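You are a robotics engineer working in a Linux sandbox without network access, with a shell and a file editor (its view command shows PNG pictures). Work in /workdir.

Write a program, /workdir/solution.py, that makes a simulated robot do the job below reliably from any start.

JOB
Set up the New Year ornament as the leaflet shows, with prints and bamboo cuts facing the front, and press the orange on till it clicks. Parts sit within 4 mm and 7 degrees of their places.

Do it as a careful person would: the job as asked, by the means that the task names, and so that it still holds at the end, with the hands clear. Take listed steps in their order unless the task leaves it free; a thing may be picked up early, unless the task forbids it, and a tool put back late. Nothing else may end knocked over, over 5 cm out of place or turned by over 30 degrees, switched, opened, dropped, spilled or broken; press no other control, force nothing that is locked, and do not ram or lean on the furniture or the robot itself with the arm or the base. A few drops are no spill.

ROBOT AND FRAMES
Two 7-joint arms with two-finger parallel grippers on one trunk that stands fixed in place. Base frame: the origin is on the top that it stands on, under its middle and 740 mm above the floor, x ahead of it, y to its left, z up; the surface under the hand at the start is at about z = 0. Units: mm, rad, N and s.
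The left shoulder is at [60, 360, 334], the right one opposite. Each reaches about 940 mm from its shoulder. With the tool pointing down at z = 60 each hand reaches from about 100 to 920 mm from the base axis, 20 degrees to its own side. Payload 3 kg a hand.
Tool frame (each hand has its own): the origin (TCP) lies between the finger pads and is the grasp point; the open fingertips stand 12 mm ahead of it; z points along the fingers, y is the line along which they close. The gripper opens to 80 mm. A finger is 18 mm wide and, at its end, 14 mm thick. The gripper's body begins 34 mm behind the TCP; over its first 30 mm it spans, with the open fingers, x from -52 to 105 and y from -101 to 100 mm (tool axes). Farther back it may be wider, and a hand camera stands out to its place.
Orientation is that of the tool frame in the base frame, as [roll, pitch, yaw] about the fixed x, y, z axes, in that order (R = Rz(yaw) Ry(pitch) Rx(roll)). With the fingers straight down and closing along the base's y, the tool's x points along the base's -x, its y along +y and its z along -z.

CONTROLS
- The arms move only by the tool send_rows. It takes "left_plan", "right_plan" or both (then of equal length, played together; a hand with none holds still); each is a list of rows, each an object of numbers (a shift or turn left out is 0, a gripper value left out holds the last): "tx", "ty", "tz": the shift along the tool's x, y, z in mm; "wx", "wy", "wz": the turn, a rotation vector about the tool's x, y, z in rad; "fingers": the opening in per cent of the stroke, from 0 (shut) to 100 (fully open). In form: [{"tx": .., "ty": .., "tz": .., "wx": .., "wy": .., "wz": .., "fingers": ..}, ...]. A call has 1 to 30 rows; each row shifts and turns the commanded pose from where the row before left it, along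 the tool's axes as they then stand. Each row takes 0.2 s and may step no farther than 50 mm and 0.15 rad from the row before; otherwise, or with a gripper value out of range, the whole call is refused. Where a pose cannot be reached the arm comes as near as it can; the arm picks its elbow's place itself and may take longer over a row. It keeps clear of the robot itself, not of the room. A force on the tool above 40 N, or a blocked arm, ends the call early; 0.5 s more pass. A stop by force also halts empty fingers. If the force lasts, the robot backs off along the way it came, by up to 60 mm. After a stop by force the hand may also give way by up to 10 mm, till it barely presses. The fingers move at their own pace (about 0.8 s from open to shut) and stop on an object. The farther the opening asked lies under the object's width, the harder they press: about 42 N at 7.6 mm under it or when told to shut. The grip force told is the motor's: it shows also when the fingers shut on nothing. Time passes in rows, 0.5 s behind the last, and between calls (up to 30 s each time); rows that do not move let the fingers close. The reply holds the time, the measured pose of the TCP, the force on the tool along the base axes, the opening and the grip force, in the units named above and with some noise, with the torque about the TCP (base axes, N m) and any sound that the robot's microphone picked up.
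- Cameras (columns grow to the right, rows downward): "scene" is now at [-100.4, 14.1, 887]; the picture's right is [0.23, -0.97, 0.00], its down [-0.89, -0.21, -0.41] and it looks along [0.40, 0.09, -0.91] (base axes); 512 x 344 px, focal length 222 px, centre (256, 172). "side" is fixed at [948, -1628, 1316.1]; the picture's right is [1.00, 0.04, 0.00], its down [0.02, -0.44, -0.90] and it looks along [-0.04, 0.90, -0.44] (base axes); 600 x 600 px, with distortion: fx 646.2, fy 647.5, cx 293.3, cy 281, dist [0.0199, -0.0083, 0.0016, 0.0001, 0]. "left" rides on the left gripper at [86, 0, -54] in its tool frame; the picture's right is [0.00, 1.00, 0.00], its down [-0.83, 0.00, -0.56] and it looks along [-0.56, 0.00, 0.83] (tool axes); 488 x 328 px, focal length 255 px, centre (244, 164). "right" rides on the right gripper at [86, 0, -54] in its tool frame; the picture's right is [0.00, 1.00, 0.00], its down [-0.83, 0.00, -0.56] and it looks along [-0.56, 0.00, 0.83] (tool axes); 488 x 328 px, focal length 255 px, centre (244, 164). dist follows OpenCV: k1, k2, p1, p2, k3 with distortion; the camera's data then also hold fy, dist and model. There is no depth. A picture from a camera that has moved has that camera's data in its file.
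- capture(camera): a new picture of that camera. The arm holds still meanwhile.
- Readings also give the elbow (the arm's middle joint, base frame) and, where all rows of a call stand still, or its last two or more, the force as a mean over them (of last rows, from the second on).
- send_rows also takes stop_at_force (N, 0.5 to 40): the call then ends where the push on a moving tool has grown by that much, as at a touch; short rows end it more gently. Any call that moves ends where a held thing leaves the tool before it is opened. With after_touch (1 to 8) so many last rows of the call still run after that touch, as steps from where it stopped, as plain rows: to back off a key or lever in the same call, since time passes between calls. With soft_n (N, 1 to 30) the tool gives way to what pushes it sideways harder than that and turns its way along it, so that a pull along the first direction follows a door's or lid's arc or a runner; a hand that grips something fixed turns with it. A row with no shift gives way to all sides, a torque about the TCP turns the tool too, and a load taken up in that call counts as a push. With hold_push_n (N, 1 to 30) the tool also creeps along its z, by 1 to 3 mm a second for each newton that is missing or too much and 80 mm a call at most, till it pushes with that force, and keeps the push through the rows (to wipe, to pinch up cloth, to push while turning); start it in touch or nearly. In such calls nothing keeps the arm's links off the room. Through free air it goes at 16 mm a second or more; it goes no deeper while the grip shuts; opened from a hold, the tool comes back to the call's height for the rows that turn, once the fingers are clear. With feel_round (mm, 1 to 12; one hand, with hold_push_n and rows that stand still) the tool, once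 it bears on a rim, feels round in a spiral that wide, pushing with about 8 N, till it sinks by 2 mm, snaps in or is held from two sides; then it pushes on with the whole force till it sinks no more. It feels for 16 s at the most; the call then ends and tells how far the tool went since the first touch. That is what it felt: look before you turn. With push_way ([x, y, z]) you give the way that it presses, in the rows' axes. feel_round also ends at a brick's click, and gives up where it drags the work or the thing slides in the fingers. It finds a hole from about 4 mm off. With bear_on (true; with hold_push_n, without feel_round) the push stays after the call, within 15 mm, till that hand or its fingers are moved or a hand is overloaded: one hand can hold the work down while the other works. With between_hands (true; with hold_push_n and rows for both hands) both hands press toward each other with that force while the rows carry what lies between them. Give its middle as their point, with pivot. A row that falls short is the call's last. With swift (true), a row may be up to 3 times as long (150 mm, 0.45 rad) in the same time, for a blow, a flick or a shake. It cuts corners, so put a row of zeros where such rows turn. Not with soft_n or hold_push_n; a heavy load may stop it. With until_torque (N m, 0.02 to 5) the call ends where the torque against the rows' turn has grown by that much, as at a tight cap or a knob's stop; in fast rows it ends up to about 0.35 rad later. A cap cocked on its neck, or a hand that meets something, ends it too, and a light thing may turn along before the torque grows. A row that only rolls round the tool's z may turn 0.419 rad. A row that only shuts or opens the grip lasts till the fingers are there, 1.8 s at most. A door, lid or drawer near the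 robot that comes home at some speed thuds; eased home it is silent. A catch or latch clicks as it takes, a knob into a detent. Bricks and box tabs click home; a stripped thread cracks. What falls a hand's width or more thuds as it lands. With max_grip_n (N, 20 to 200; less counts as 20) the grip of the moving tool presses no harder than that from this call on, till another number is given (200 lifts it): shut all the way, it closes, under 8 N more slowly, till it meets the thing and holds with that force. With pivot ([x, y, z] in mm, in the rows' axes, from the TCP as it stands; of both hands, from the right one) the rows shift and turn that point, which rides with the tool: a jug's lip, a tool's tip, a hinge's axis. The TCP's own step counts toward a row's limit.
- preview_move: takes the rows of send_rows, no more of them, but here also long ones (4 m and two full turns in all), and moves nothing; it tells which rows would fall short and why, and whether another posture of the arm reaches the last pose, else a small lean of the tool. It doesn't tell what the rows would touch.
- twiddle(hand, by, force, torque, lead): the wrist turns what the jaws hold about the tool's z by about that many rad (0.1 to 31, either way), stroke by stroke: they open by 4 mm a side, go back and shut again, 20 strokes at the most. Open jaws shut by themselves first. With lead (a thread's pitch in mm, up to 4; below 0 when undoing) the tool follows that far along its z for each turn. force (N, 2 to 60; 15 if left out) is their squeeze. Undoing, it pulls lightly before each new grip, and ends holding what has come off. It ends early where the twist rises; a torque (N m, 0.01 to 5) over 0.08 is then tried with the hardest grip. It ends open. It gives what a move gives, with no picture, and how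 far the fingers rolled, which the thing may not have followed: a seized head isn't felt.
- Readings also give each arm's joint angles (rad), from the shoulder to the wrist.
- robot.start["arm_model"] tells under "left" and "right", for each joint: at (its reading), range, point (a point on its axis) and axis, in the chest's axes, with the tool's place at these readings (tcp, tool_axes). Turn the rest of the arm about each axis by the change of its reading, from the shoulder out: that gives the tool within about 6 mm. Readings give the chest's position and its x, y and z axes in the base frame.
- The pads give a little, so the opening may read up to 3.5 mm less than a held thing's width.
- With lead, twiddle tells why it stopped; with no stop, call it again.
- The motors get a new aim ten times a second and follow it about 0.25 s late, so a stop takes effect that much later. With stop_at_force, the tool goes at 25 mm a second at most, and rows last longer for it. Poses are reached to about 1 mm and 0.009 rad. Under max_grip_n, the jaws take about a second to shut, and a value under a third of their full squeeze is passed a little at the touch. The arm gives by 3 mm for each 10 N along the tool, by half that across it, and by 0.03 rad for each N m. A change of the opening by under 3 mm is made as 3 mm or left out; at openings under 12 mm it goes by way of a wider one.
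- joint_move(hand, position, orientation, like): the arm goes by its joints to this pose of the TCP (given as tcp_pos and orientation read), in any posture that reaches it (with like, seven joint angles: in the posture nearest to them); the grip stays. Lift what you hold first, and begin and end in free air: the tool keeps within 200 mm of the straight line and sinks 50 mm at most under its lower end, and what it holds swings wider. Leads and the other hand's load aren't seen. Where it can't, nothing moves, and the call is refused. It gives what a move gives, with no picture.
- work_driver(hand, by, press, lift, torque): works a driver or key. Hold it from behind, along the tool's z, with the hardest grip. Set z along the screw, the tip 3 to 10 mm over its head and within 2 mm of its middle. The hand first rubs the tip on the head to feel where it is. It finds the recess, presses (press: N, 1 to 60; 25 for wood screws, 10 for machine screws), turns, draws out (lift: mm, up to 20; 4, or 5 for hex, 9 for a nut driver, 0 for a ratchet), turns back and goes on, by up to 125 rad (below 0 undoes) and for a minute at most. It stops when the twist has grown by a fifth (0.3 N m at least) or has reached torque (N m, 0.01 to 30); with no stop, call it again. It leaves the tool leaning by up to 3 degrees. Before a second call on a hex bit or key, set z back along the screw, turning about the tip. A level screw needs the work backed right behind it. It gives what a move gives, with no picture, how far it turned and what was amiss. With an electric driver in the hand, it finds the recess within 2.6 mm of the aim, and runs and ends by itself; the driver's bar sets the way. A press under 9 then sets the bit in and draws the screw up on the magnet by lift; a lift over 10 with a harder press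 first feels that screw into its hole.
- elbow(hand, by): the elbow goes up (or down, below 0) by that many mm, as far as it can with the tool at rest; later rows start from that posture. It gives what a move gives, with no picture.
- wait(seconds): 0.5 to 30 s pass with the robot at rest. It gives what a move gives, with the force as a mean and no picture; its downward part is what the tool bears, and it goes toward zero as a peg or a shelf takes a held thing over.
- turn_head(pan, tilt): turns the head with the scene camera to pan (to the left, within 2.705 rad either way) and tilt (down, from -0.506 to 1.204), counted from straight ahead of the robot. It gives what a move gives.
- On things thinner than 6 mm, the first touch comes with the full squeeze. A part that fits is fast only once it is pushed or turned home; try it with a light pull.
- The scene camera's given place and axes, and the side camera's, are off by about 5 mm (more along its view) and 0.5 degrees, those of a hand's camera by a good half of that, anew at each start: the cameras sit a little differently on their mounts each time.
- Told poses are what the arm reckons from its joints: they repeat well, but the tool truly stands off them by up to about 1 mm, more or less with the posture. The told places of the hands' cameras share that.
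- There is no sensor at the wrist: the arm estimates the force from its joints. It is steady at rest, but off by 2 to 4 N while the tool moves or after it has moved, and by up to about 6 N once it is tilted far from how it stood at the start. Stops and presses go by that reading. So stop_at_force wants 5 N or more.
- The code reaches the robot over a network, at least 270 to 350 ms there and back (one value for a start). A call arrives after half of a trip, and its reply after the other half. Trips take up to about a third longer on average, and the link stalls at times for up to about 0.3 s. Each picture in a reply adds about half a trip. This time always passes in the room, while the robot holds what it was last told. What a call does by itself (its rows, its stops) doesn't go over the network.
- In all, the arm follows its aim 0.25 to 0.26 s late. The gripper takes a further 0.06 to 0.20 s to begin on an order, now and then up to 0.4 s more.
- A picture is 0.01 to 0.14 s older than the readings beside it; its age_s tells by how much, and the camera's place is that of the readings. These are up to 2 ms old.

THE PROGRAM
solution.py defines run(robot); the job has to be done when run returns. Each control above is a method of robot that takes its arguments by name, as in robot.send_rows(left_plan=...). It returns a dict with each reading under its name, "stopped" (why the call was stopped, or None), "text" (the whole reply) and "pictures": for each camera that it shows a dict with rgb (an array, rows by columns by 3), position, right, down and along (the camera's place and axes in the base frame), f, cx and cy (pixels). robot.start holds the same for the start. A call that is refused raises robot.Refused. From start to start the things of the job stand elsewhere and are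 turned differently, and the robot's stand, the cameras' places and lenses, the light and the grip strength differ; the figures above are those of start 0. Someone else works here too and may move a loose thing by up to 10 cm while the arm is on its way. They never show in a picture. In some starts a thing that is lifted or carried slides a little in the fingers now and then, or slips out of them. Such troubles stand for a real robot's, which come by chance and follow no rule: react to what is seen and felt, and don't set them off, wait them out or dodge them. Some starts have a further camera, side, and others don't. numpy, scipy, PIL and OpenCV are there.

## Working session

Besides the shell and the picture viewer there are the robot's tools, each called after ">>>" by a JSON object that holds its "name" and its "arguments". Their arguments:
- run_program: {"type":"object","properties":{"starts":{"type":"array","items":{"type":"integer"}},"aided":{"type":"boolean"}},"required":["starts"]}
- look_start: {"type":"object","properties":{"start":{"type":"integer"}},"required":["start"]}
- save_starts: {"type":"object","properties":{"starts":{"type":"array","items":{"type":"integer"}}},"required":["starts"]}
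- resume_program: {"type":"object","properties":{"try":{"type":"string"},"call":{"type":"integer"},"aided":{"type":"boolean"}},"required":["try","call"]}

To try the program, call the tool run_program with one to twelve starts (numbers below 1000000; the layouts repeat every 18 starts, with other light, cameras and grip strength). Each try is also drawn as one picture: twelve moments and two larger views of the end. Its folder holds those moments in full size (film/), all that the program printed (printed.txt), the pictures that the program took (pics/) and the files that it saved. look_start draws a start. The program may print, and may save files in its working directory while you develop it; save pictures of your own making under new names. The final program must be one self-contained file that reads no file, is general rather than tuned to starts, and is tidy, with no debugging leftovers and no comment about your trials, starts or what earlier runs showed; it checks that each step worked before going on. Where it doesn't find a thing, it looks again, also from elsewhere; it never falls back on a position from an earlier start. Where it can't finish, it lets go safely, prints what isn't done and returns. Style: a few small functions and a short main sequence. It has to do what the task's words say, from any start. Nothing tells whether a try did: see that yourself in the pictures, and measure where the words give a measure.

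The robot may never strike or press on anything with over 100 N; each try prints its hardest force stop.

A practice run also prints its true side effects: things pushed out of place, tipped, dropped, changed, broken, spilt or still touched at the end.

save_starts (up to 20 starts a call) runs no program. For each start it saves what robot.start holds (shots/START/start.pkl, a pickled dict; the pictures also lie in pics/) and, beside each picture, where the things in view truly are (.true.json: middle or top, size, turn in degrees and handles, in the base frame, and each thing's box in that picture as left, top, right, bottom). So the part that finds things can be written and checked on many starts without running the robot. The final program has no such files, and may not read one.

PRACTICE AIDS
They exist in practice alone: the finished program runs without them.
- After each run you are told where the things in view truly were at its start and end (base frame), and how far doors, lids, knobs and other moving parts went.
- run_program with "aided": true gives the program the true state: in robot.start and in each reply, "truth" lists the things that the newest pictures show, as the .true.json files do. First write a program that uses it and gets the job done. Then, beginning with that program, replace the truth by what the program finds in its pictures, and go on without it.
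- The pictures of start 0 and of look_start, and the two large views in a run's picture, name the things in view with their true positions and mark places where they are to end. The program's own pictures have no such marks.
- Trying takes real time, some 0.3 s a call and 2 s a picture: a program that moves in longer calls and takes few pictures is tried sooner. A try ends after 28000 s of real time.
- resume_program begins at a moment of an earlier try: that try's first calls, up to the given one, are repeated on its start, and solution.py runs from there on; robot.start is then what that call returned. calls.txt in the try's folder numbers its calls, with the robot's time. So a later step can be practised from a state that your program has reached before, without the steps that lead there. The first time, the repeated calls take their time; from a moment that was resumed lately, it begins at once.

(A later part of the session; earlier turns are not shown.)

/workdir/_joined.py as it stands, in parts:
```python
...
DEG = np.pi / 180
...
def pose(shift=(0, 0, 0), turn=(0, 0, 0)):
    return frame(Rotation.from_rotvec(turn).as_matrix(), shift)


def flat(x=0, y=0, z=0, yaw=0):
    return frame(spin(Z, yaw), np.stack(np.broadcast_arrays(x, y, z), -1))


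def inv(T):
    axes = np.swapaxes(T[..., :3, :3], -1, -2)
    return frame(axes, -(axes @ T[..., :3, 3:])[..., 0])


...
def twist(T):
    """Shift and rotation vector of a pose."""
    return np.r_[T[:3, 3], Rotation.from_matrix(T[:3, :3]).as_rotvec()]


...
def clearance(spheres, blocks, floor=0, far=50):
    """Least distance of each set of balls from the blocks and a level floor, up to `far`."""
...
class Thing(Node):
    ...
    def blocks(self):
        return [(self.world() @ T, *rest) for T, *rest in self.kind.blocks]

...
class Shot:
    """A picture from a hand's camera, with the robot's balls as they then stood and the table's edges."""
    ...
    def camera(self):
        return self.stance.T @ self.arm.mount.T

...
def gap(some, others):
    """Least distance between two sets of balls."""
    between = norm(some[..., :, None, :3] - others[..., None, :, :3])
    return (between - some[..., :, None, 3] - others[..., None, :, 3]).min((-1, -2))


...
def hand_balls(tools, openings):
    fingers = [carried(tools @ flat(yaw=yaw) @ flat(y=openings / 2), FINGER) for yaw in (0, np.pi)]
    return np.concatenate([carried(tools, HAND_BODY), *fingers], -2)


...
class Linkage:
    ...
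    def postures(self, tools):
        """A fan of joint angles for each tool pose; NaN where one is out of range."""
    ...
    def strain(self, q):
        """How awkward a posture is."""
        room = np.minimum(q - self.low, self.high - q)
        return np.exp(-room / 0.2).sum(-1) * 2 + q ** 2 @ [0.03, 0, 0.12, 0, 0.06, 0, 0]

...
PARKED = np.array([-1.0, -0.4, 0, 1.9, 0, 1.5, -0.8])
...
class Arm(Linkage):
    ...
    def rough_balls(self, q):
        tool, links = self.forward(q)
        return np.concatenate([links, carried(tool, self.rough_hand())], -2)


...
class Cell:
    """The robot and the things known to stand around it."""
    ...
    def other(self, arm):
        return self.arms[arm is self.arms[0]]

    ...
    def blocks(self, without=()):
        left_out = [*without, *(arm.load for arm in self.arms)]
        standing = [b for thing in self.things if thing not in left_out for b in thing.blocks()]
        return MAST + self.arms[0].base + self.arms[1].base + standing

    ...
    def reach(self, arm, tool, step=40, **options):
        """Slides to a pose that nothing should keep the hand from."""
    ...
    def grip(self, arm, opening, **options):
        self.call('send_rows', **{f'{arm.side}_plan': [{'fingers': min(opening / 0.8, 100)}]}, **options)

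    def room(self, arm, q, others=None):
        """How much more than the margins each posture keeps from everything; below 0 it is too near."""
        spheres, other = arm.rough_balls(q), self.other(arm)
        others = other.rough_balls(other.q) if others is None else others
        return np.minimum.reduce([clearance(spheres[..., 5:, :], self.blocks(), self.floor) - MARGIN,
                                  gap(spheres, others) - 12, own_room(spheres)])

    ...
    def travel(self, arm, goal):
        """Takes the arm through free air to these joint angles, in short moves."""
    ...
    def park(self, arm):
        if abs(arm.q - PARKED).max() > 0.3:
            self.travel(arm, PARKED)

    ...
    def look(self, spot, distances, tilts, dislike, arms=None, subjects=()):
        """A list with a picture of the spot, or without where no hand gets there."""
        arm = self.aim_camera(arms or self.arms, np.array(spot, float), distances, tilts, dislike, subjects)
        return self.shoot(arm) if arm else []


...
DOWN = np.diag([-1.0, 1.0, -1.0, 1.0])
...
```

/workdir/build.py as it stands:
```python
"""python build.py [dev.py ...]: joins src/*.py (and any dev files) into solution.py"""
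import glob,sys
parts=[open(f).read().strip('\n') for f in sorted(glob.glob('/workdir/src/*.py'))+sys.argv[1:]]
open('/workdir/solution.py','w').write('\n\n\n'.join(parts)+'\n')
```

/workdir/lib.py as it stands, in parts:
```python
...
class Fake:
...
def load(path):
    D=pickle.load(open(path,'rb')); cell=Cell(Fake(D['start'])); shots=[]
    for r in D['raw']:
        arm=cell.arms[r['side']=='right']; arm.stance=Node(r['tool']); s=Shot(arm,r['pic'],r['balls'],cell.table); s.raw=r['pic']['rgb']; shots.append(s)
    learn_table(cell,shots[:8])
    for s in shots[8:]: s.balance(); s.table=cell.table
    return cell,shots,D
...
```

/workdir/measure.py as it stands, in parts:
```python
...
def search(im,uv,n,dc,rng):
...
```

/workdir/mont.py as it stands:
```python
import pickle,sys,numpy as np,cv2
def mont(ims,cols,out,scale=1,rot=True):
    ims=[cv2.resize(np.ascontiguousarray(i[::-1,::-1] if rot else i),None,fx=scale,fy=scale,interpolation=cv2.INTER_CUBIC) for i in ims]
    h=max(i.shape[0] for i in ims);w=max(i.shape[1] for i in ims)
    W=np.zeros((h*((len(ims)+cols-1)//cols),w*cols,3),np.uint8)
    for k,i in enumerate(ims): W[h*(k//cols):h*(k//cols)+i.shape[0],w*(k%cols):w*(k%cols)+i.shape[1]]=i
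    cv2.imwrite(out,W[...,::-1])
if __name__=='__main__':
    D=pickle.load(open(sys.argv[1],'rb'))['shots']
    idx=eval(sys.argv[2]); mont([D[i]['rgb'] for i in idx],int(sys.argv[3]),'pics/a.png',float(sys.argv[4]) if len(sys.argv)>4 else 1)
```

View /workdir/pics/bases.png

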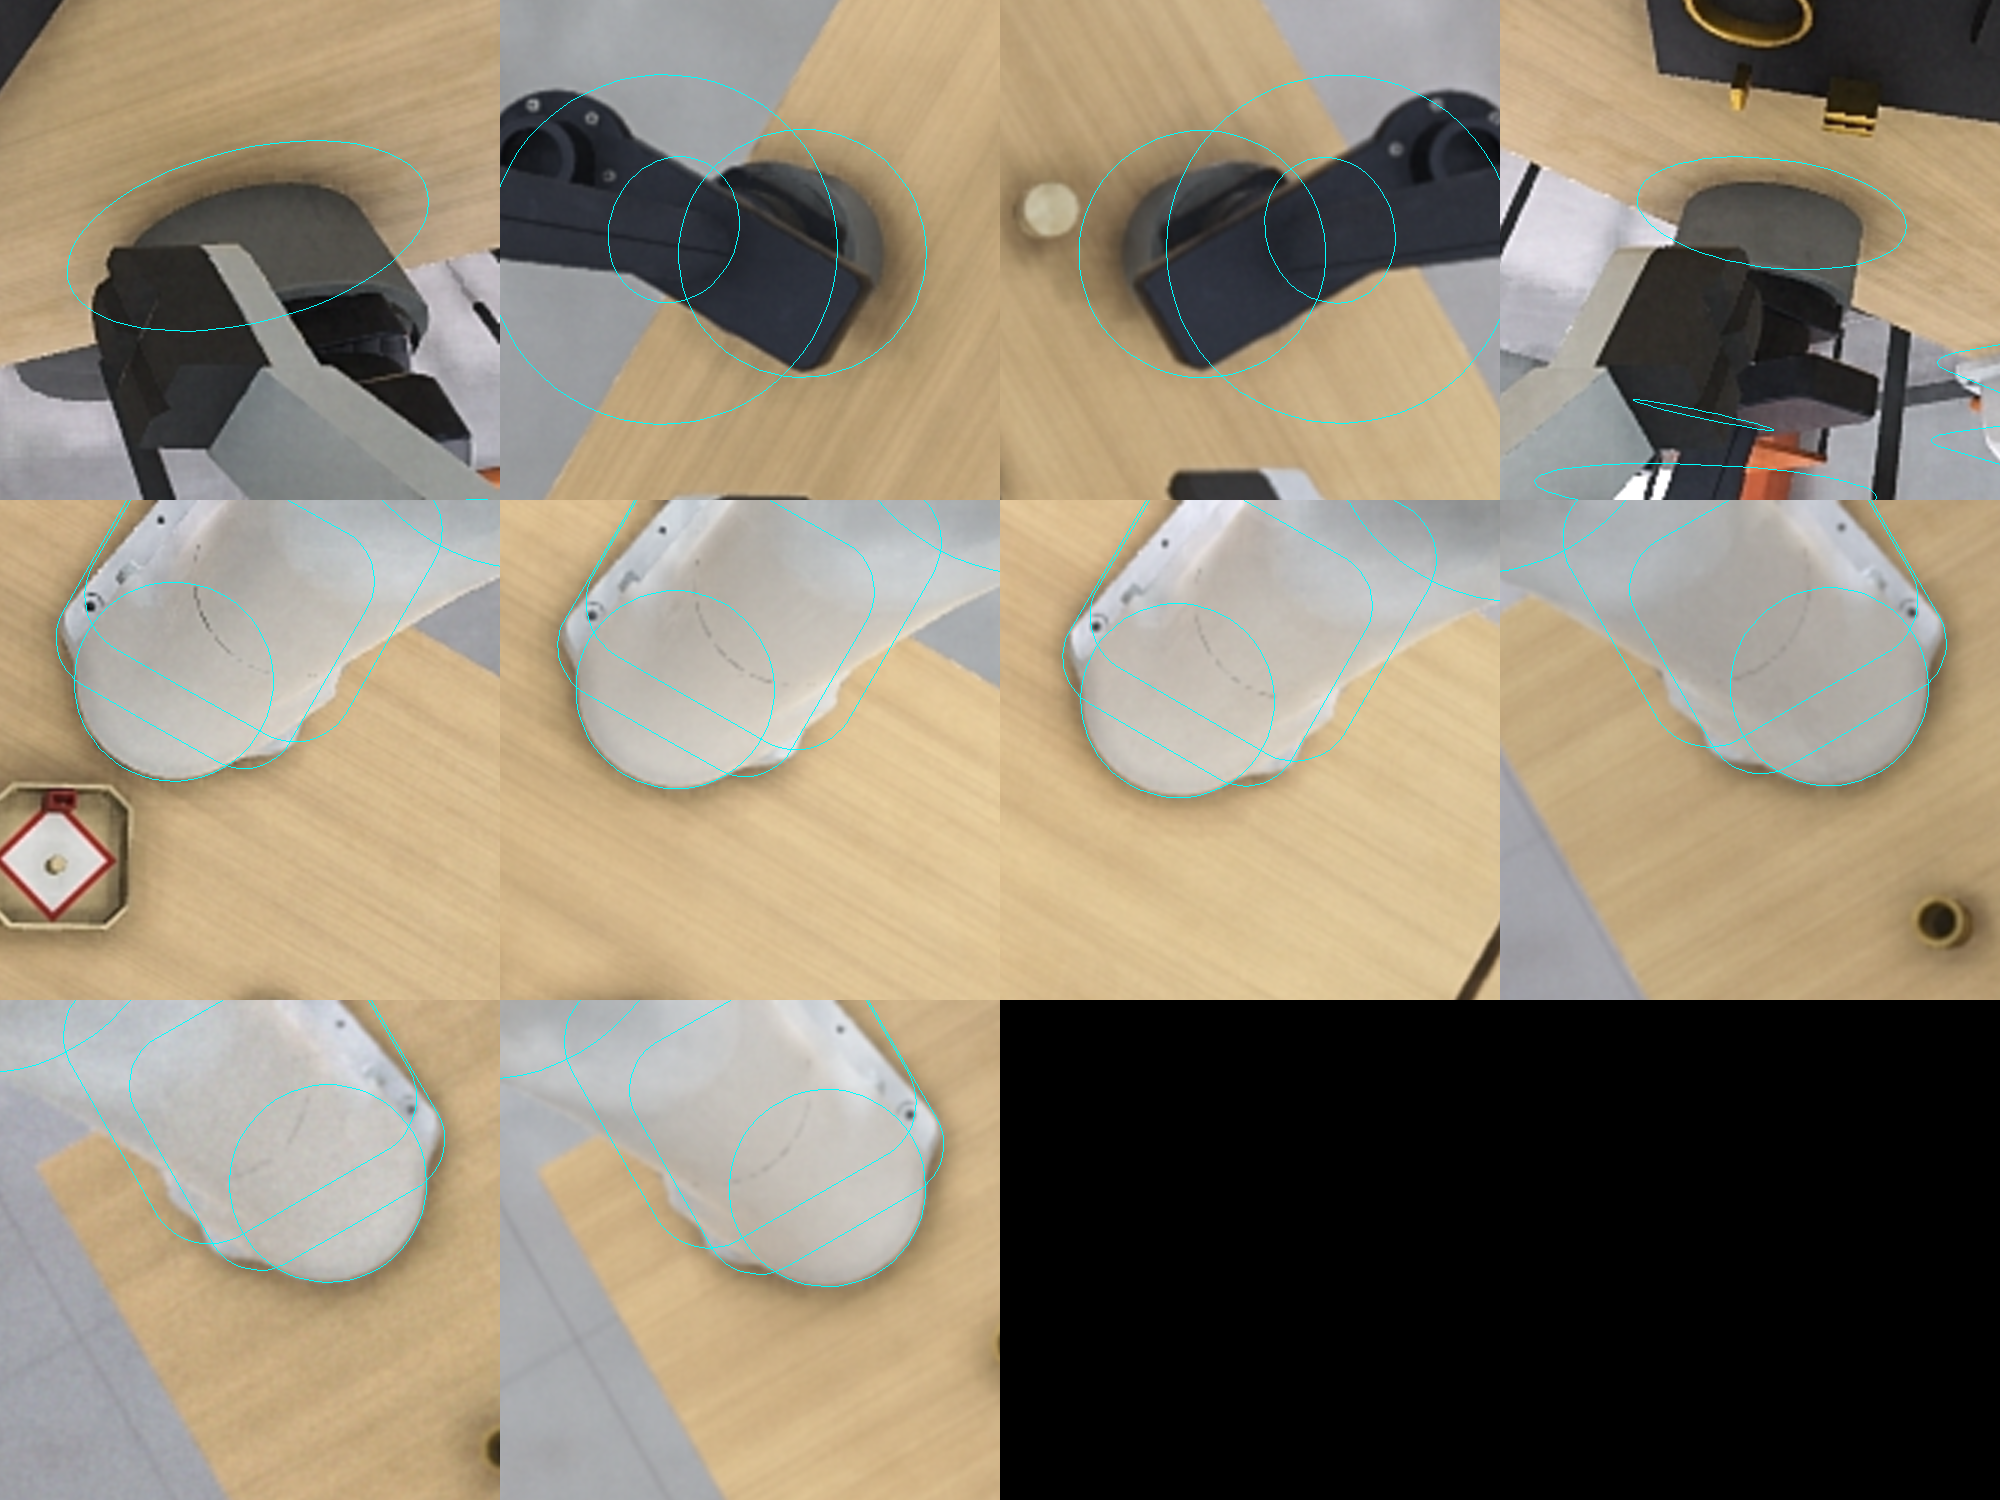

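```bash
cd /workdir && python - <<'EOF'
import pickle,numpy as np
np.set_printoptions(precision=2,suppress=True,linewidth=170)
for n in range(0,36):
    s=pickle.load(open(f'shots/{n}/start.pkl','rb'))
    p=s['pictures']['scene']
    print(n,s.get('head pan, tilt'),np.array(p['position']),np.array(p['along']),'side' in s['pictures'], np.array(s['pictures']['side']['position']) if 'side' in s['pictures'] else '')
print([k for k in s])
EOF
```

```text
0 [0.232, 1.147] [-100.4   14.1  887. ] [ 0.4   0.09 -0.91] True [  948.  -1628.   1316.1]
1 None [  912.9 -1533.9  1078. ] [-0.09  0.93 -0.37] True [-196.  -388.2  929. ]
2 None [ 1530.1 -2300.5  1280.8] [-0.16  0.93 -0.33] True [-1005.6  -368.2  1339.2]
3 None [  240.9 -1523.5  1033.4] [ 0.16  0.91 -0.38] True [-640.3 -128.5 1211.8]
4 None [  153.4 -1189.3   921.3] [ 0.2   0.88 -0.44] True [-2097.1 -1478.6  1180.2]
5 [0.082, 1.073] [-93.6   5.5 891.7] [ 0.48  0.04 -0.88] True [  688.4 -2179.5  1091.3]
6 [0.305, 1.044] [-94.5  20.6 893.7] [ 0.48  0.15 -0.86] True [  222.7 -1332.9  1140.5]
7 None [-158.3 -367.3 1402.9] [ 0.4   0.55 -0.73] True [  969.  -1139.6  1330. ]
8 None [   61.1 -1500.9  1261.6] [ 0.24  0.86 -0.45] True [-1639.5 -1022.   1379.2]
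9 [0.091, 1.068] [-93.3   6.  892.1] [ 0.48  0.04 -0.88] True [  893.7 -2026.9  1156.3]
10 None [ 1634.1 -2104.3  1305.5] [-0.21  0.92 -0.33] True [-989.6 -270.1 1102.3]
11 None [ 1505.8 -1750.2   886.2] [-0.23  0.94 -0.25] True [-1225.4  -282.6   827.7]
12 None [  771.6 -2196.9  1039.9] [ 0.01  0.96 -0.28] True [-2193.2  -409.8  1039.9]
13 None [  602.  -1495.9  1206.3] [ 0.05  0.91 -0.41] True [-416.7 -269.5 1035.3]
14 [-0.344, 1.082] [-97.9 -22.2 891.1] [ 0.44 -0.16 -0.88] True [ 1927.7 -2423.8  1554.2]
15 None [  289.5 -1538.3   856.9] [ 0.16  0.93 -0.32] True [-900.7 -499.2  800.4]
16 [0.353, 1.107] [-99.7  22.2 889.6] [ 0.42  0.15 -0.89] True [-822.3 -224.9 1534.9]
17 None [ 1180.9 -1733.4  1332.2] [-0.14  0.9  -0.42] True [-951.2  175.9 1553.8]
18 [0.23, 1.152] [-100.8   14.   886.7] [ 0.4   0.09 -0.91] True [ 1243.5 -1347.6   818.1]
19 None [-1018.7  -151.1  1154.8] [ 0.77  0.44 -0.47] True [ 141.1 -956.   872.9]
20 [-0.115, 1.127] [-97.8  -7.2 888.2] [ 0.43 -0.05 -0.9 ] True [ 1686.6 -1814.9  1191. ]
21 None [-1021.2  -198.9  1402.4] [ 0.72  0.45 -0.53] True [  118.  -1073.3   904.8]
22 [0.073, 1.096] [-95.2   4.8 890.2] [ 0.46  0.03 -0.89] True [ 1412.3 -1361.2  1270.9]
23 None [  382.1 -1603.6  1083.2] [ 0.04  0.92 -0.39] True [-550.7 -260.5 1324.4]
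24 None [  516.3 -1949.9  1072.6] [ 0.09  0.95 -0.3 ] True [-396.  -237.7  852.7]
25 None [ 1712.1 -1641.3  1005. ] [-0.3   0.91 -0.3 ] True [-1936.  -1508.5  1202.1]
26 [0.166, 1.089] [-95.4  10.8 890.7] [ 0.46  0.08 -0.89] True [2604.8 5505.7 1218.7]
27 None [  237.3 -1335.9  1270.9] [ 0.13  0.88 -0.46] True [-850.  -302.5 1171.6]
28 [0.197, 1.138] [-99.2  12.2 887.6] [ 0.41  0.08 -0.91] True [-628.1   57.5 1491.9]
29 None [-751.8 -502.2 1428.7] [ 0.59  0.58 -0.56] True [  453.7 -1511.8  1444.8]
30 [-0.087, 1.103] [-95.7  -5.6 889.7] [ 0.45 -0.04 -0.89] True [ 209.2 -745.2  817.2]
31 None [-263.  -356.8 1084.6] [ 0.57  0.56 -0.6 ] True [  652.3 -2575.9  1531.8]
32 [-0.222, 1.075] [-95.1 -14.7 891.6] [ 0.46 -0.1  -0.88] True [ -261.8 -2185.3  1362.5]
33 None [  476.6 -1971.3  1500.2] [ 0.09  0.9  -0.42] True [-457.9 -287.2 1169.7]
34 None [  780.6 -1547.2  1005.4] [-0.04  0.94 -0.34] True [-307.2 -349.4  968.2]
35 None [  725.8 -1739.4  1088.5] [-0.02  0.93 -0.37] True [-1334.5 -2087.5  1305.6]
['stopped', 'text', 'clock', 'left_tcp_pos', 'left_orientation', 'left_wrist_force', 'left_torque', 'left_gripper_width', 'left_finger_force', 'left_joint angles', 'left_elbow', 'right_tcp_pos', 'right_orientation', 'right_wrist_force', 'right_torque', 'right_gripper_width', 'right_finger_force', 'right_joint angles', 'right_elbow', 'chest position', 'chest axes', 'pictures', 'arm_model']
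```

```bash
cd /workdir && cat > dev_probe.py <<'EOF'
import pickle
def LOG(*a): pass
_init=Shot.__init__
def _keep(self,arm,picture,*a):
    _init(self,arm,picture,*a); self.raw=picture['rgb']
Shot.__init__=_keep
def rows_for(start,tools):
    rows=[]
    for T in tools:
        rows.append(dict(zip(('tx','ty','tz','wx','wy','wz'),twist(inv(start)@T).tolist()))); start=T
    return rows
def run(robot):
    cell=Cell(robot); L,R=cell.arms; out=dict(shots=[],probes=[])
    for arm in cell.arms:
        cell.grip(arm, 45); cell.reach(arm, flat(z=max(0, 380 - arm.aim[2, 3])) @ arm.aim)
    for arm in cell.arms: cell.park(arm)
    cell.floor=170
    for arm,spot,az in ((R,(0,0,110),-90),(R,(0,0,110),-45),(R,(0,0,110),0),(R,(60,360,180),-90),(R,(60,360,180),-30),(L,(0,0,110),90),(L,(-30,0,300),60),(L,(60,-360,180),70)):
        w=np.array([np.cos(az*DEG),np.sin(az*DEG),0])
        for s in cell.look(spot,(260,320,400),(60,70,80),lambda t:-30*t@w,[arm]):
            out['shots'].append(dict(rgb=s.raw,camera=s.camera(),f=s.f,centre=s.centre,q=[a.q for a in cell.arms],side=arm.side))
    cell.park(L)
    first=True
    for centre,az,heading,z0 in [((0,0),az,h,0) for az in (0,50,-50) for h in (0,90,180)]+[((60,360),az,h,0) for az in (-90,-45) for h in (0,90,180)]:
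        w=np.array([np.cos(az*DEG),np.sin(az*DEG),0]); far=300 if heading<180 else 260
        home=flat(*(np.r_[centre,330]+w*far),(az+heading)*DEG)@DOWN
        Q=R.postures(home); cost=np.nan_to_num(R.strain(Q),nan=np.inf)+1000*(np.nan_to_num(cell.room(R,np.nan_to_num(Q)))<0)
        try: cell.travel(R,Q[cost.argmin()])
        except Trouble as e: print('no',centre,az,heading,e); continue
        for z in (15,45,75,130,200):
            ds=np.arange(29)*5+(far-110-28*0)-28*5+20*(centre[0]>0)
            tools=[flat(*(np.r_[centre,z]+w*d),(az+heading)*DEG)@DOWN for d in [far,*ds[::-1]]]
            try: r=robot.preview_move(right_plan=rows_for(R.aim,tools))
            except robot.Refused as e: print('refused',e); continue
            if first: print(r['text'],list(r)); first=False
            out['probes'].append(dict(centre=centre,az=az,heading=heading,z=z,tools=tools,text=r['text'],q=R.q,ds=[far,*ds[::-1]]))
    pickle.dump(out,open('probe.pkl','wb'))
EOF
python build.py dev_probe.py
```

```text
(no output)
```

>>> {"name": "run_program", "arguments": {"starts": [3], "aided": true}}

```text
start 3: the program ran to its end; ended at 183 s after 139 calls; force stops 0; side effects: none; picture: runs/016_start3/film.png
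truly, at the start (base frame, mm): lacquer board middle [419.0, 36.0, 16.0], turned 2.0 degrees; offering stand foot middle [341.0, 309.0, 22.0], turned 145.0 degrees; offering tray middle [328.0, 468.0, 15.0], turned -136.0 degrees; large mochi middle [307.0, 188.0, 17.0], turned 45.0 degrees; small mochi middle [110.0, 137.0, 15.0], turned 126.0 degrees; straw tub middle [237.0, -293.0, 17.0], turned 50.0 degrees; bamboo bundle middle [310.0, -104.0, 50.0], turned -63.0 degrees; straw tub middle [187.0, 113.0, 17.0], turned -147.0 degrees; bamboo bundle middle [282.0, -237.0, 50.0], turned -143.0 degrees; sake barrel middle [352.0, -226.0, 18.0], turned 109.0 degrees; gold screen middle [533.0, -197.0, 71.0], turned -73.0 degrees; red fan middle [461.0, -167.0, 61.0], turned -73.0 degrees; greeting plaque middle [493.0, -272.0, 41.0], turned -73.0 degrees; leaflet middle [701.0, 180.0, 133.0], turned -97.0 degrees; ornament holder middle [504.0, -206.0, 14.0], turned -73.0 degrees
truly, at the end (base frame, mm): lacquer board middle [419.0, 36.0, 16.0], turned 2.0 degrees; offering stand foot middle [341.0, 309.0, 22.0], turned 145.0 degrees; offering tray middle [328.0, 468.0, 15.0], turned -136.0 degrees; large mochi middle [307.0, 188.0, 17.0], turned 45.0 degrees; small mochi middle [110.0, 137.0, 15.0], turned 126.0 degrees; straw tub middle [237.0, -293.0, 17.0], turned 50.0 degrees; bamboo bundle middle [310.0, -104.0, 50.0], turned -63.0 degrees; straw tub middle [187.0, 113.0, 17.0], turned -147.0 degrees; bamboo bundle middle [282.0, -237.0, 50.0], turned -143.0 degrees; sake barrel middle [352.0, -226.0, 18.0], turned 109.0 degrees; gold screen middle [533.0, -197.0, 71.0], turned -73.0 degrees; red fan middle [461.0, -167.0, 61.0], turned -73.0 degrees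; greeting plaque middle [493.0, -272.0, 41.0], turned -73.0 degrees; toy orange middle [438.0, 493.0, 12.0], turned -165.0 degrees
right hand would fall short: row 13, 14, 15, 16, 17, 18, 19, 20, 21, 22, 23, 24, 25, 26, 27, 28, 29, 30 (row 13: the arm would meet the robot's body; short by 7.0 mm and 0.0 rad; no clear posture reaches the last pose from here) ['stopped', 'text', 'right hand would fall short', 'truth', 'pictures']
no (0, 0) 50 0 joint_move was refused: it found no way there; nothing moved
no (0, 0) 50 90 joint_move was refused: it found no way there; nothing moved
no (0, 0) 50 180 joint_move was refused: it found no way there; nothing moved
no (60, 360) -90 90 joint_move was refused: it found no way there; nothing moved
```

```bash
cd /workdir && cat > t18.py <<'EOF'
from lib import *
import re
P=pickle.load(open('runs/016_start3/probe.pkl','rb'))
start=pickle.load(open('shots/3/start.pkl','rb')); cell=Cell(Fake(start)); L,R=cell.arms
for p in P['probes']:
    m=re.search(r'\(row (\d+): ([^;]*); short by ([\d.]+)',p['text'])
    if not m: print(p['centre'],p['az'],p['heading'],p['z'],p['text'][:60],p['ds'][-1]); continue
    k=int(m[1])-1; d=p['ds'][k]+float(m[3]); T=p['tools'][k]
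    hb=hand_balls(T[None],np.array([45.]))
    print(p['centre'],p['az'],p['heading'],p['z'],'row',k,'d %.0f (%.0f)'%(p['ds'][k],d),m[2],'| mine %.0f'%clearance(hb,cell.blocks(),-1000,200)[0], 'shoulder %.0f'%gap(hb[0],L.rough_balls(PARKED)))
ims=[]
for s in P['shots']:
    ims.append(cv2.resize(s['rgb'],None,fx=1.3,fy=1.3,interpolation=cv2.INTER_CUBIC))
while len(ims)%3: ims.append(ims[0]*0)
cv2.imwrite('pics/mast.png',np.vstack([np.hstack(ims[i:i+3]) for i in range(0,len(ims),3)])[...,::-1])
EOF
export OMP_NUM_THREADS=1 OPENBLAS_NUM_THREADS=1; python t18.py
```

```text
(0, 0) 0 0 15 row 12 d 135 (142) the arm would meet the robot's body | mine -53 shoulder 226
(0, 0) 0 0 45 row 15 d 120 (125) the arm would meet the robot's body | mine -47 shoulder 209
(0, 0) 0 0 75 row 16 d 115 (118) the arm would meet the robot's body | mine -17 shoulder 194
(0, 0) 0 0 130 row 19 d 100 (106) the arm would meet the robot's body | mine -11 shoulder 175
(0, 0) 0 0 200 row 22 d 85 (91) the arm would meet the robot's body | mine -13 shoulder 158
(0, 0) 0 90 15 row 11 d 140 (144) the arm would meet the robot's body | mine -44 shoulder 249
(0, 0) 0 90 45 row 13 d 130 (133) the arm would meet the robot's body | mine -54 shoulder 237
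(0, 0) 0 90 75 row 17 d 110 (115) the arm would meet the robot's body | mine -30 shoulder 227
(0, 0) 0 90 130 row 19 d 100 (103) the arm would meet the robot's body | mine -12 shoulder 216
(0, 0) 0 90 200 row 23 d 80 (88) the arm would meet the robot's body | mine -14 shoulder 213
(0, 0) 0 180 15 row 15 d 80 (85) the arm would meet the robot's body | mine -50 shoulder 242
(0, 0) 0 180 45 row 15 d 80 (85) the arm would meet the robot's body | mine -50 shoulder 223
(0, 0) 0 180 75 row 19 d 60 (66) the arm would meet the robot's body | mine -30 shoulder 208
(0, 0) 0 180 130 row 21 d 50 (54) the arm would meet the robot's body | mine -17 shoulder 183
(0, 0) 0 180 200 row 24 d 35 (39) the arm would meet the robot's body | mine -6 shoulder 166
(0, 0) -50 0 15 row 0 d 300 (588) the arm would meet the robot's body | mine 3 shoulder 458
(0, 0) -50 0 45 row 0 d 300 (558) the arm would meet the robot's body | mine 3 shoulder 445
(0, 0) -50 0 75 row 0 d 300 (528) the arm would meet the robot's body | mine 3 shoulder 433
(0, 0) -50 0 130 row 0 d 300 (474) the arm would meet the robot's body | mine 3 shoulder 416
(0, 0) -50 0 200 row 0 d 300 (403) the arm would meet the robot's body | mine 4 shoulder 402
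(0, 0) -50 90 15 row 0 d 300 (587) the arm would meet the robot's body | mine 1 shoulder 445
(0, 0) -50 90 45 row 0 d 300 (557) the arm would meet the robot's body | mine 1 shoulder 435
(0, 0) -50 90 75 row 0 d 300 (527) the arm would meet the robot's body | mine 1 shoulder 427
(0, 0) -50 90 130 row 0 d 300 (472) the arm would meet the robot's body | mine 1 shoulder 415
(0, 0) -50 90 200 row 0 d 300 (403) the arm would meet the robot's body | mine 1 shoulder 403
(0, 0) -50 180 15 row 0 d 260 (544) the arm would meet the robot's body | mine 7 shoulder 438
(0, 0) -50 180 45 row 0 d 260 (512) the arm would meet the robot's body | mine 16 shoulder 430
(0, 0) -50 180 75 row 0 d 260 (472) the arm would meet the robot's body | mine 16 shoulder 421
(0, 0) -50 180 130 row 0 d 260 (426) the arm would meet the robot's body | mine 16 shoulder 405
(0, 0) -50 180 200 row 0 d 260 (359) the arm would meet the robot's body | mine 16 shoulder 394
(60, 360) -90 0 15 row 0 d 300 (439) the arm would meet the robot's body | mine -48 shoulder 199
(60, 360) -90 0 45 row 0 d 300 (419) the arm would meet the robot's body | mine -42 shoulder 185
(60, 360) -90 0 75 row 0 d 300 (380) the arm would meet the robot's body | mine -30 shoulder 174
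(60, 360) -90 0 130 row 0 d 300 (324) the arm would meet the robot's body | mine -17 shoulder 138
(60, 360) -90 0 200 row 1 d 210 (263) the arm would meet the robot's body | mine 25 shoulder 29
(60, 360) -90 180 15 row 0 d 260 (451) the arm would meet the robot's body | mine -35 shoulder 165
(60, 360) -90 180 45 row 0 d 260 (426) the arm would meet the robot's body | mine -35 shoulder 150
(60, 360) -90 180 75 row 0 d 260 (396) the arm would meet the robot's body | mine -17 shoulder 137
(60, 360) -90 180 130 row 0 d 260 (336) the arm would meet the robot's body | mine 19 shoulder 122
(60, 360) -90 180 200 row 0 d 260 (271) the arm would meet the robot's body | mine 39 shoulder 119
(60, 360) -45 0 15 row 1 d 210 (221) the arm would meet the robot's body | mine 25 shoulder 102
(60, 360) -45 0 45 row 1 d 210 (220) the arm would meet the robot's body | mine 25 shoulder 82
(60, 360) -45 0 75 row 1 d 210 (216) the arm would meet the robot's body | mine 25 shoulder 65
(60, 360) -45 0 130 row 5 d 190 (195) the arm would meet the other arm | mine 6 shoulder 24
(60, 360) -45 0 200 row 4 d 195 (198) the arm would meet the other arm | mine 10 shoulder -8
(60, 360) -45 90 15 row 3 d 200 (207) the arm would meet the robot's body | mine 19 shoulder 96
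(60, 360) -45 90 45 row 3 d 200 (207) the arm would meet the robot's body | mine 19 shoulder 75
(60, 360) -45 90 75 row 3 d 200 (206) the arm would meet the robot's body | mine 19 shoulder 50
(60, 360) -45 90 130 row 5 d 190 (196) the arm would meet the other arm | mine 9 shoulder 1
(60, 360) -45 90 200 row 1 d 210 (242) the arm would meet the other arm | mine 29 shoulder -10
(60, 360) -45 180 15 row 5 d 150 (156) the arm would meet the robot's body | mine 23 shoulder 66
(60, 360) -45 180 45 row 1 d 170 (177) the arm would meet the other arm | mine 43 shoulder 53
(60, 360) -45 180 75 row 1 d 170 (188) the arm would meet the other arm | mine 43 shoulder 32
(60, 360) -45 180 130 row 1 d 170 (195) the arm would meet the other arm | mine 43 shoulder 5
(60, 360) -45 180 200 row 1 d 170 (197) the arm would meet the other arm | mine 43 shoulder -2
```

View /workdir/pics/mast.png

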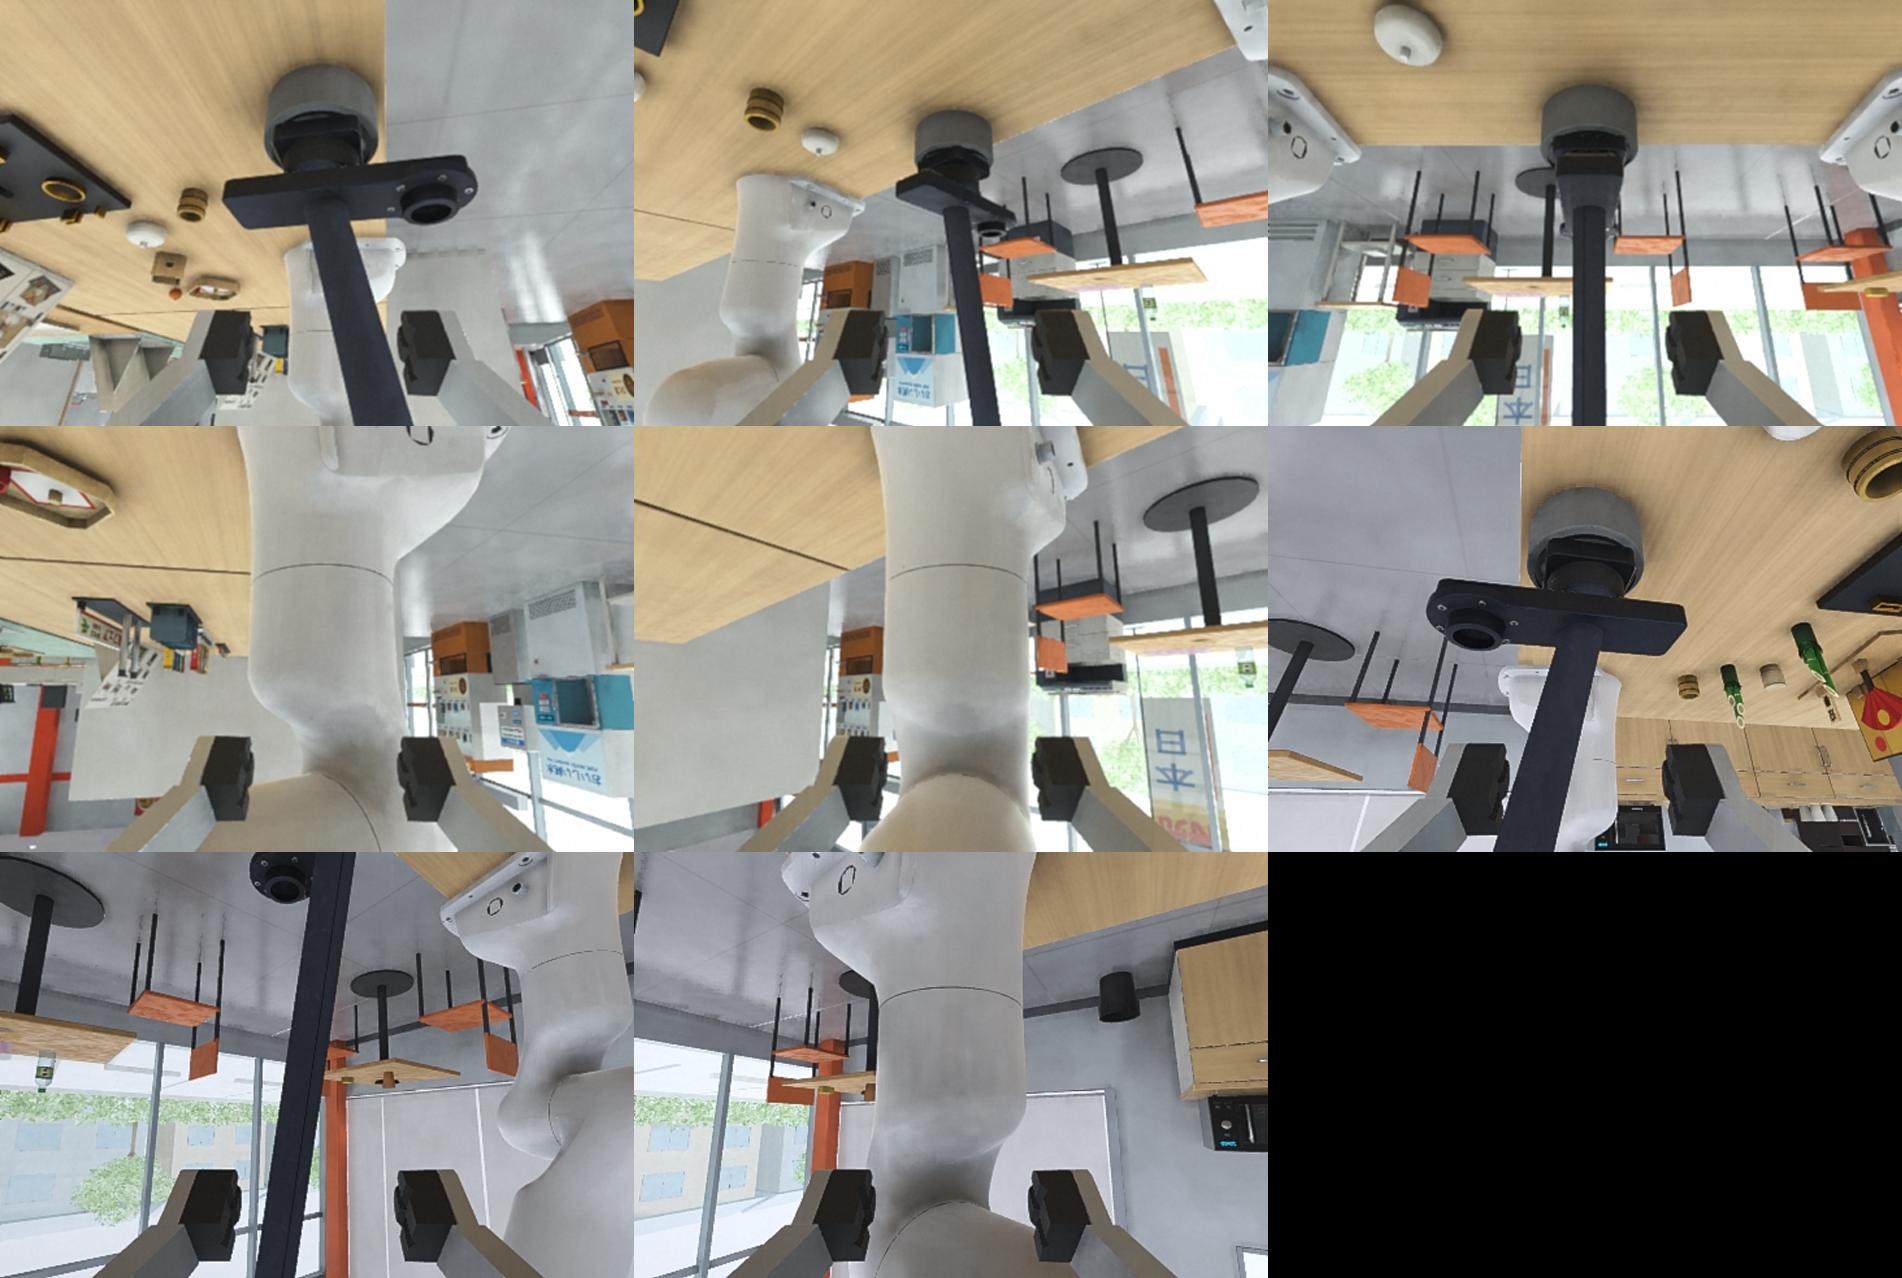

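```bash
cd /workdir && cat > dev_probe.py <<'EOF'
import pickle
def LOG(*a): pass
def rows_for(start,tools):
    rows=[]
    for T in tools:
        rows.append(dict(zip(('tx','ty','tz','wx','wy','wz'),twist(inv(start)@T).tolist()))); start=T
    return rows
def run(robot):
    cell=Cell(robot); L,R=cell.arms; out=dict(probes=[])
    for arm in cell.arms:
        cell.grip(arm, 45); cell.reach(arm, flat(z=max(0, 380 - arm.aim[2, 3])) @ arm.aim)
    for arm in cell.arms: cell.park(arm)
    cell.floor=170; rng=np.random.default_rng(int(abs(robot.start['left_tcp_pos'][0])))
    for k in range(36):
        arm=cell.arms[k//9%2]; other=cell.other(arm)
        if k%9==0:
            cell.park(other)
            if k>=18: cell.travel(other,PARKED+[-0.9,0,0,0,0,0,0])
        owner=other if k%3 else arm
        centre=owner.points[0,:2]; side=np.sign(centre[1])
        az=-side*rng.uniform(5,65); w=np.array([np.cos(az*DEG),np.sin(az*DEG),0])
        heading=az+rng.choice([0,0,rng.uniform(-180,180),rng.uniform(-60,60)]); pitch=rng.choice([0,rng.uniform(-45,45),rng.uniform(0,35)])
        tool=lambda d,z: flat(*(np.r_[centre,z]+w*d),heading*DEG)@pose(turn=(0,-pitch*DEG,0))@DOWN
        far=400
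        Q=arm.postures(np.array([tool(far,250),tool(300,60)])); cost=np.nan_to_num(arm.strain(Q).max(0),nan=np.inf)+1000*(cell.room(arm,np.nan_to_num(Q[0]))<0)
        if cost.min()>100: continue
        try: cell.travel(arm,Q[0,cost.argmin()])
        except Trouble as e: print('no',k,e); continue
        for z in (10,45,90,150):
            ds=[far,*np.linspace(380,128,29)]; tools=[tool(d,z) for d in ds]
            try: r=robot.preview_move(**{arm.side+'_plan':rows_for(arm.aim,tools)})
            except robot.Refused as e: print('refused',e); continue
            out['probes'].append(dict(side=arm.side,own=owner is arm,az=az,heading=heading,pitch=pitch,z=z,tools=tools,text=r['text'],q=arm.q,oq=other.q,ds=ds))
    pickle.dump(out,open('probe.pkl','wb'))
EOF
python build.py dev_probe.py
```

```text
(no output)
```

>>> {"name": "run_program", "arguments": {"starts": [3,4], "aided": true}}

```text
start 3: the program ran to its end; ended at 381 s after 275 calls; force stops 0; side effects: none; picture: runs/017_start3/film.png
truly, at the start (base frame, mm): lacquer board middle [419.0, 36.0, 16.0], turned 2.0 degrees; offering stand foot middle [341.0, 309.0, 22.0], turned 145.0 degrees; offering tray middle [328.0, 468.0, 15.0], turned -136.0 degrees; large mochi middle [307.0, 188.0, 17.0], turned 45.0 degrees; small mochi middle [110.0, 137.0, 15.0], turned 126.0 degrees; straw tub middle [237.0, -293.0, 17.0], turned 50.0 degrees; bamboo bundle middle [310.0, -104.0, 50.0], turned -63.0 degrees; straw tub middle [187.0, 113.0, 17.0], turned -147.0 degrees; bamboo bundle middle [282.0, -237.0, 50.0], turned -143.0 degrees; sake barrel middle [352.0, -226.0, 18.0], turned 109.0 degrees; gold screen middle [533.0, -197.0, 71.0], turned -73.0 degrees; red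 fan middle [461.0, -167.0, 61.0], turned -73.0 degrees; greeting plaque middle [493.0, -272.0, 41.0], turned -73.0 degrees; leaflet middle [701.0, 180.0, 133.0], turned -97.0 degrees; ornament holder middle [504.0, -206.0, 14.0], turned -73.0 degrees
truly, at the end (base frame, mm): lacquer board middle [419.0, 36.0, 16.0], turned 2.0 degrees; offering stand foot middle [341.0, 309.0, 22.0], turned 145.0 degrees; offering tray middle [328.0, 468.0, 15.0], turned -136.0 degrees; large mochi middle [307.0, 188.0, 17.0], turned 45.0 degrees; small mochi middle [110.0, 137.0, 15.0], turned 126.0 degrees; straw tub middle [237.0, -293.0, 17.0], turned 50.0 degrees; bamboo bundle middle [310.0, -104.0, 50.0], turned -63.0 degrees; straw tub middle [187.0, 113.0, 17.0], turned -147.0 degrees; bamboo bundle middle [282.0, -237.0, 50.0], turned -143.0 degrees; sake barrel middle [352.0, -226.0, 18.0], turned 109.0 degrees; gold screen middle [533.0, -197.0, 71.0], turned -73.0 degrees; red fan middle [461.0, -167.0, 61.0], turned -73.0 degrees; greeting plaque middle [493.0, -272.0, 41.0], turned -73.0 degrees; leaflet middle [706.0, 176.0, 133.0], turned -96.0 degrees; ornament holder middle [504.0, -206.0, 14.0], turned -73.0 degrees

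start 4: the program ran to its end; ended at 355 s after 268 calls; force stops 2, the hardest at 60 N; side effects: none; picture: runs/017_start4/film.png
truly, at the start (base frame, mm): lacquer board middle [353.0, 9.0, 16.0], turned -87.0 degrees; offering stand foot middle [507.0, 78.0, 22.0], turned -170.0 degrees; offering tray middle [195.0, 221.0, 15.0], turned 91.0 degrees; large mochi middle [373.0, 398.0, 17.0], turned 150.0 degrees; small mochi middle [192.0, 66.0, 15.0], turned -141.0 degrees; straw tub middle [164.0, -22.0, 17.0], turned -158.0 degrees; bamboo bundle middle [330.0, -242.0, 50.0], turned -43.0 degrees; straw tub middle [233.0, -364.0, 17.0], turned 155.0 degrees; bamboo bundle middle [446.0, -254.0, 50.0], turned -94.0 degrees; sake barrel middle [392.0, -361.0, 18.0], turned -64.0 degrees; gold screen middle [579.0, -316.0, 71.0], turned -78.0 degrees; red fan middle [510.0, -280.0, 61.0], turned -78.0 degrees; greeting plaque middle [533.0, -387.0, 41.0], turned -78.0 degrees; leaflet middle [672.0, 174.0, 133.0], turned -87.0 degrees; ornament holder middle [550.0, -322.0, 14.0], turned -78.0 degrees
truly, at the end (base frame, mm): lacquer board middle [353.0, 9.0, 16.0], turned -87.0 degrees; offering stand foot middle [507.0, 78.0, 22.0], turned -170.0 degrees; offering tray middle [195.0, 221.0, 15.0], turned 91.0 degrees; large mochi middle [373.0, 398.0, 17.0], turned 150.0 degrees; small mochi middle [192.0, 66.0, 15.0], turned -141.0 degrees; straw tub middle [164.0, -22.0, 17.0], turned -158.0 degrees; bamboo bundle middle [330.0, -242.0, 50.0], turned -43.0 degrees; straw tub middle [233.0, -364.0, 17.0], turned 155.0 degrees; bamboo bundle middle [446.0, -254.0, 50.0], turned -94.0 degrees; sake barrel middle [392.0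, -361.0, 18.0], turned -64.0 degrees; gold screen middle [579.0, -316.0, 71.0], turned -78.0 degrees; red fan middle [510.0, -280.0, 61.0], turned -78.0 degrees; greeting plaque middle [533.0, -387.0, 41.0], turned -78.0 degrees; toy orange middle [445.0, 335.0, 12.0], turned -91.0 degrees; leaflet middle [671.0, 239.0, 133.0], turned -84.0 degrees
no 7 the left arm was stopped: stopped (left hand): the force on the tool passed its limit at 50 N (the readings are from after the stop); the commanded pose is now the measured one
no 8 the left arm was stopped: stopped (left hand): the force on the tool passed its limit at 60 N (the readings are from after the stop); the commanded pose is now the measured one
```

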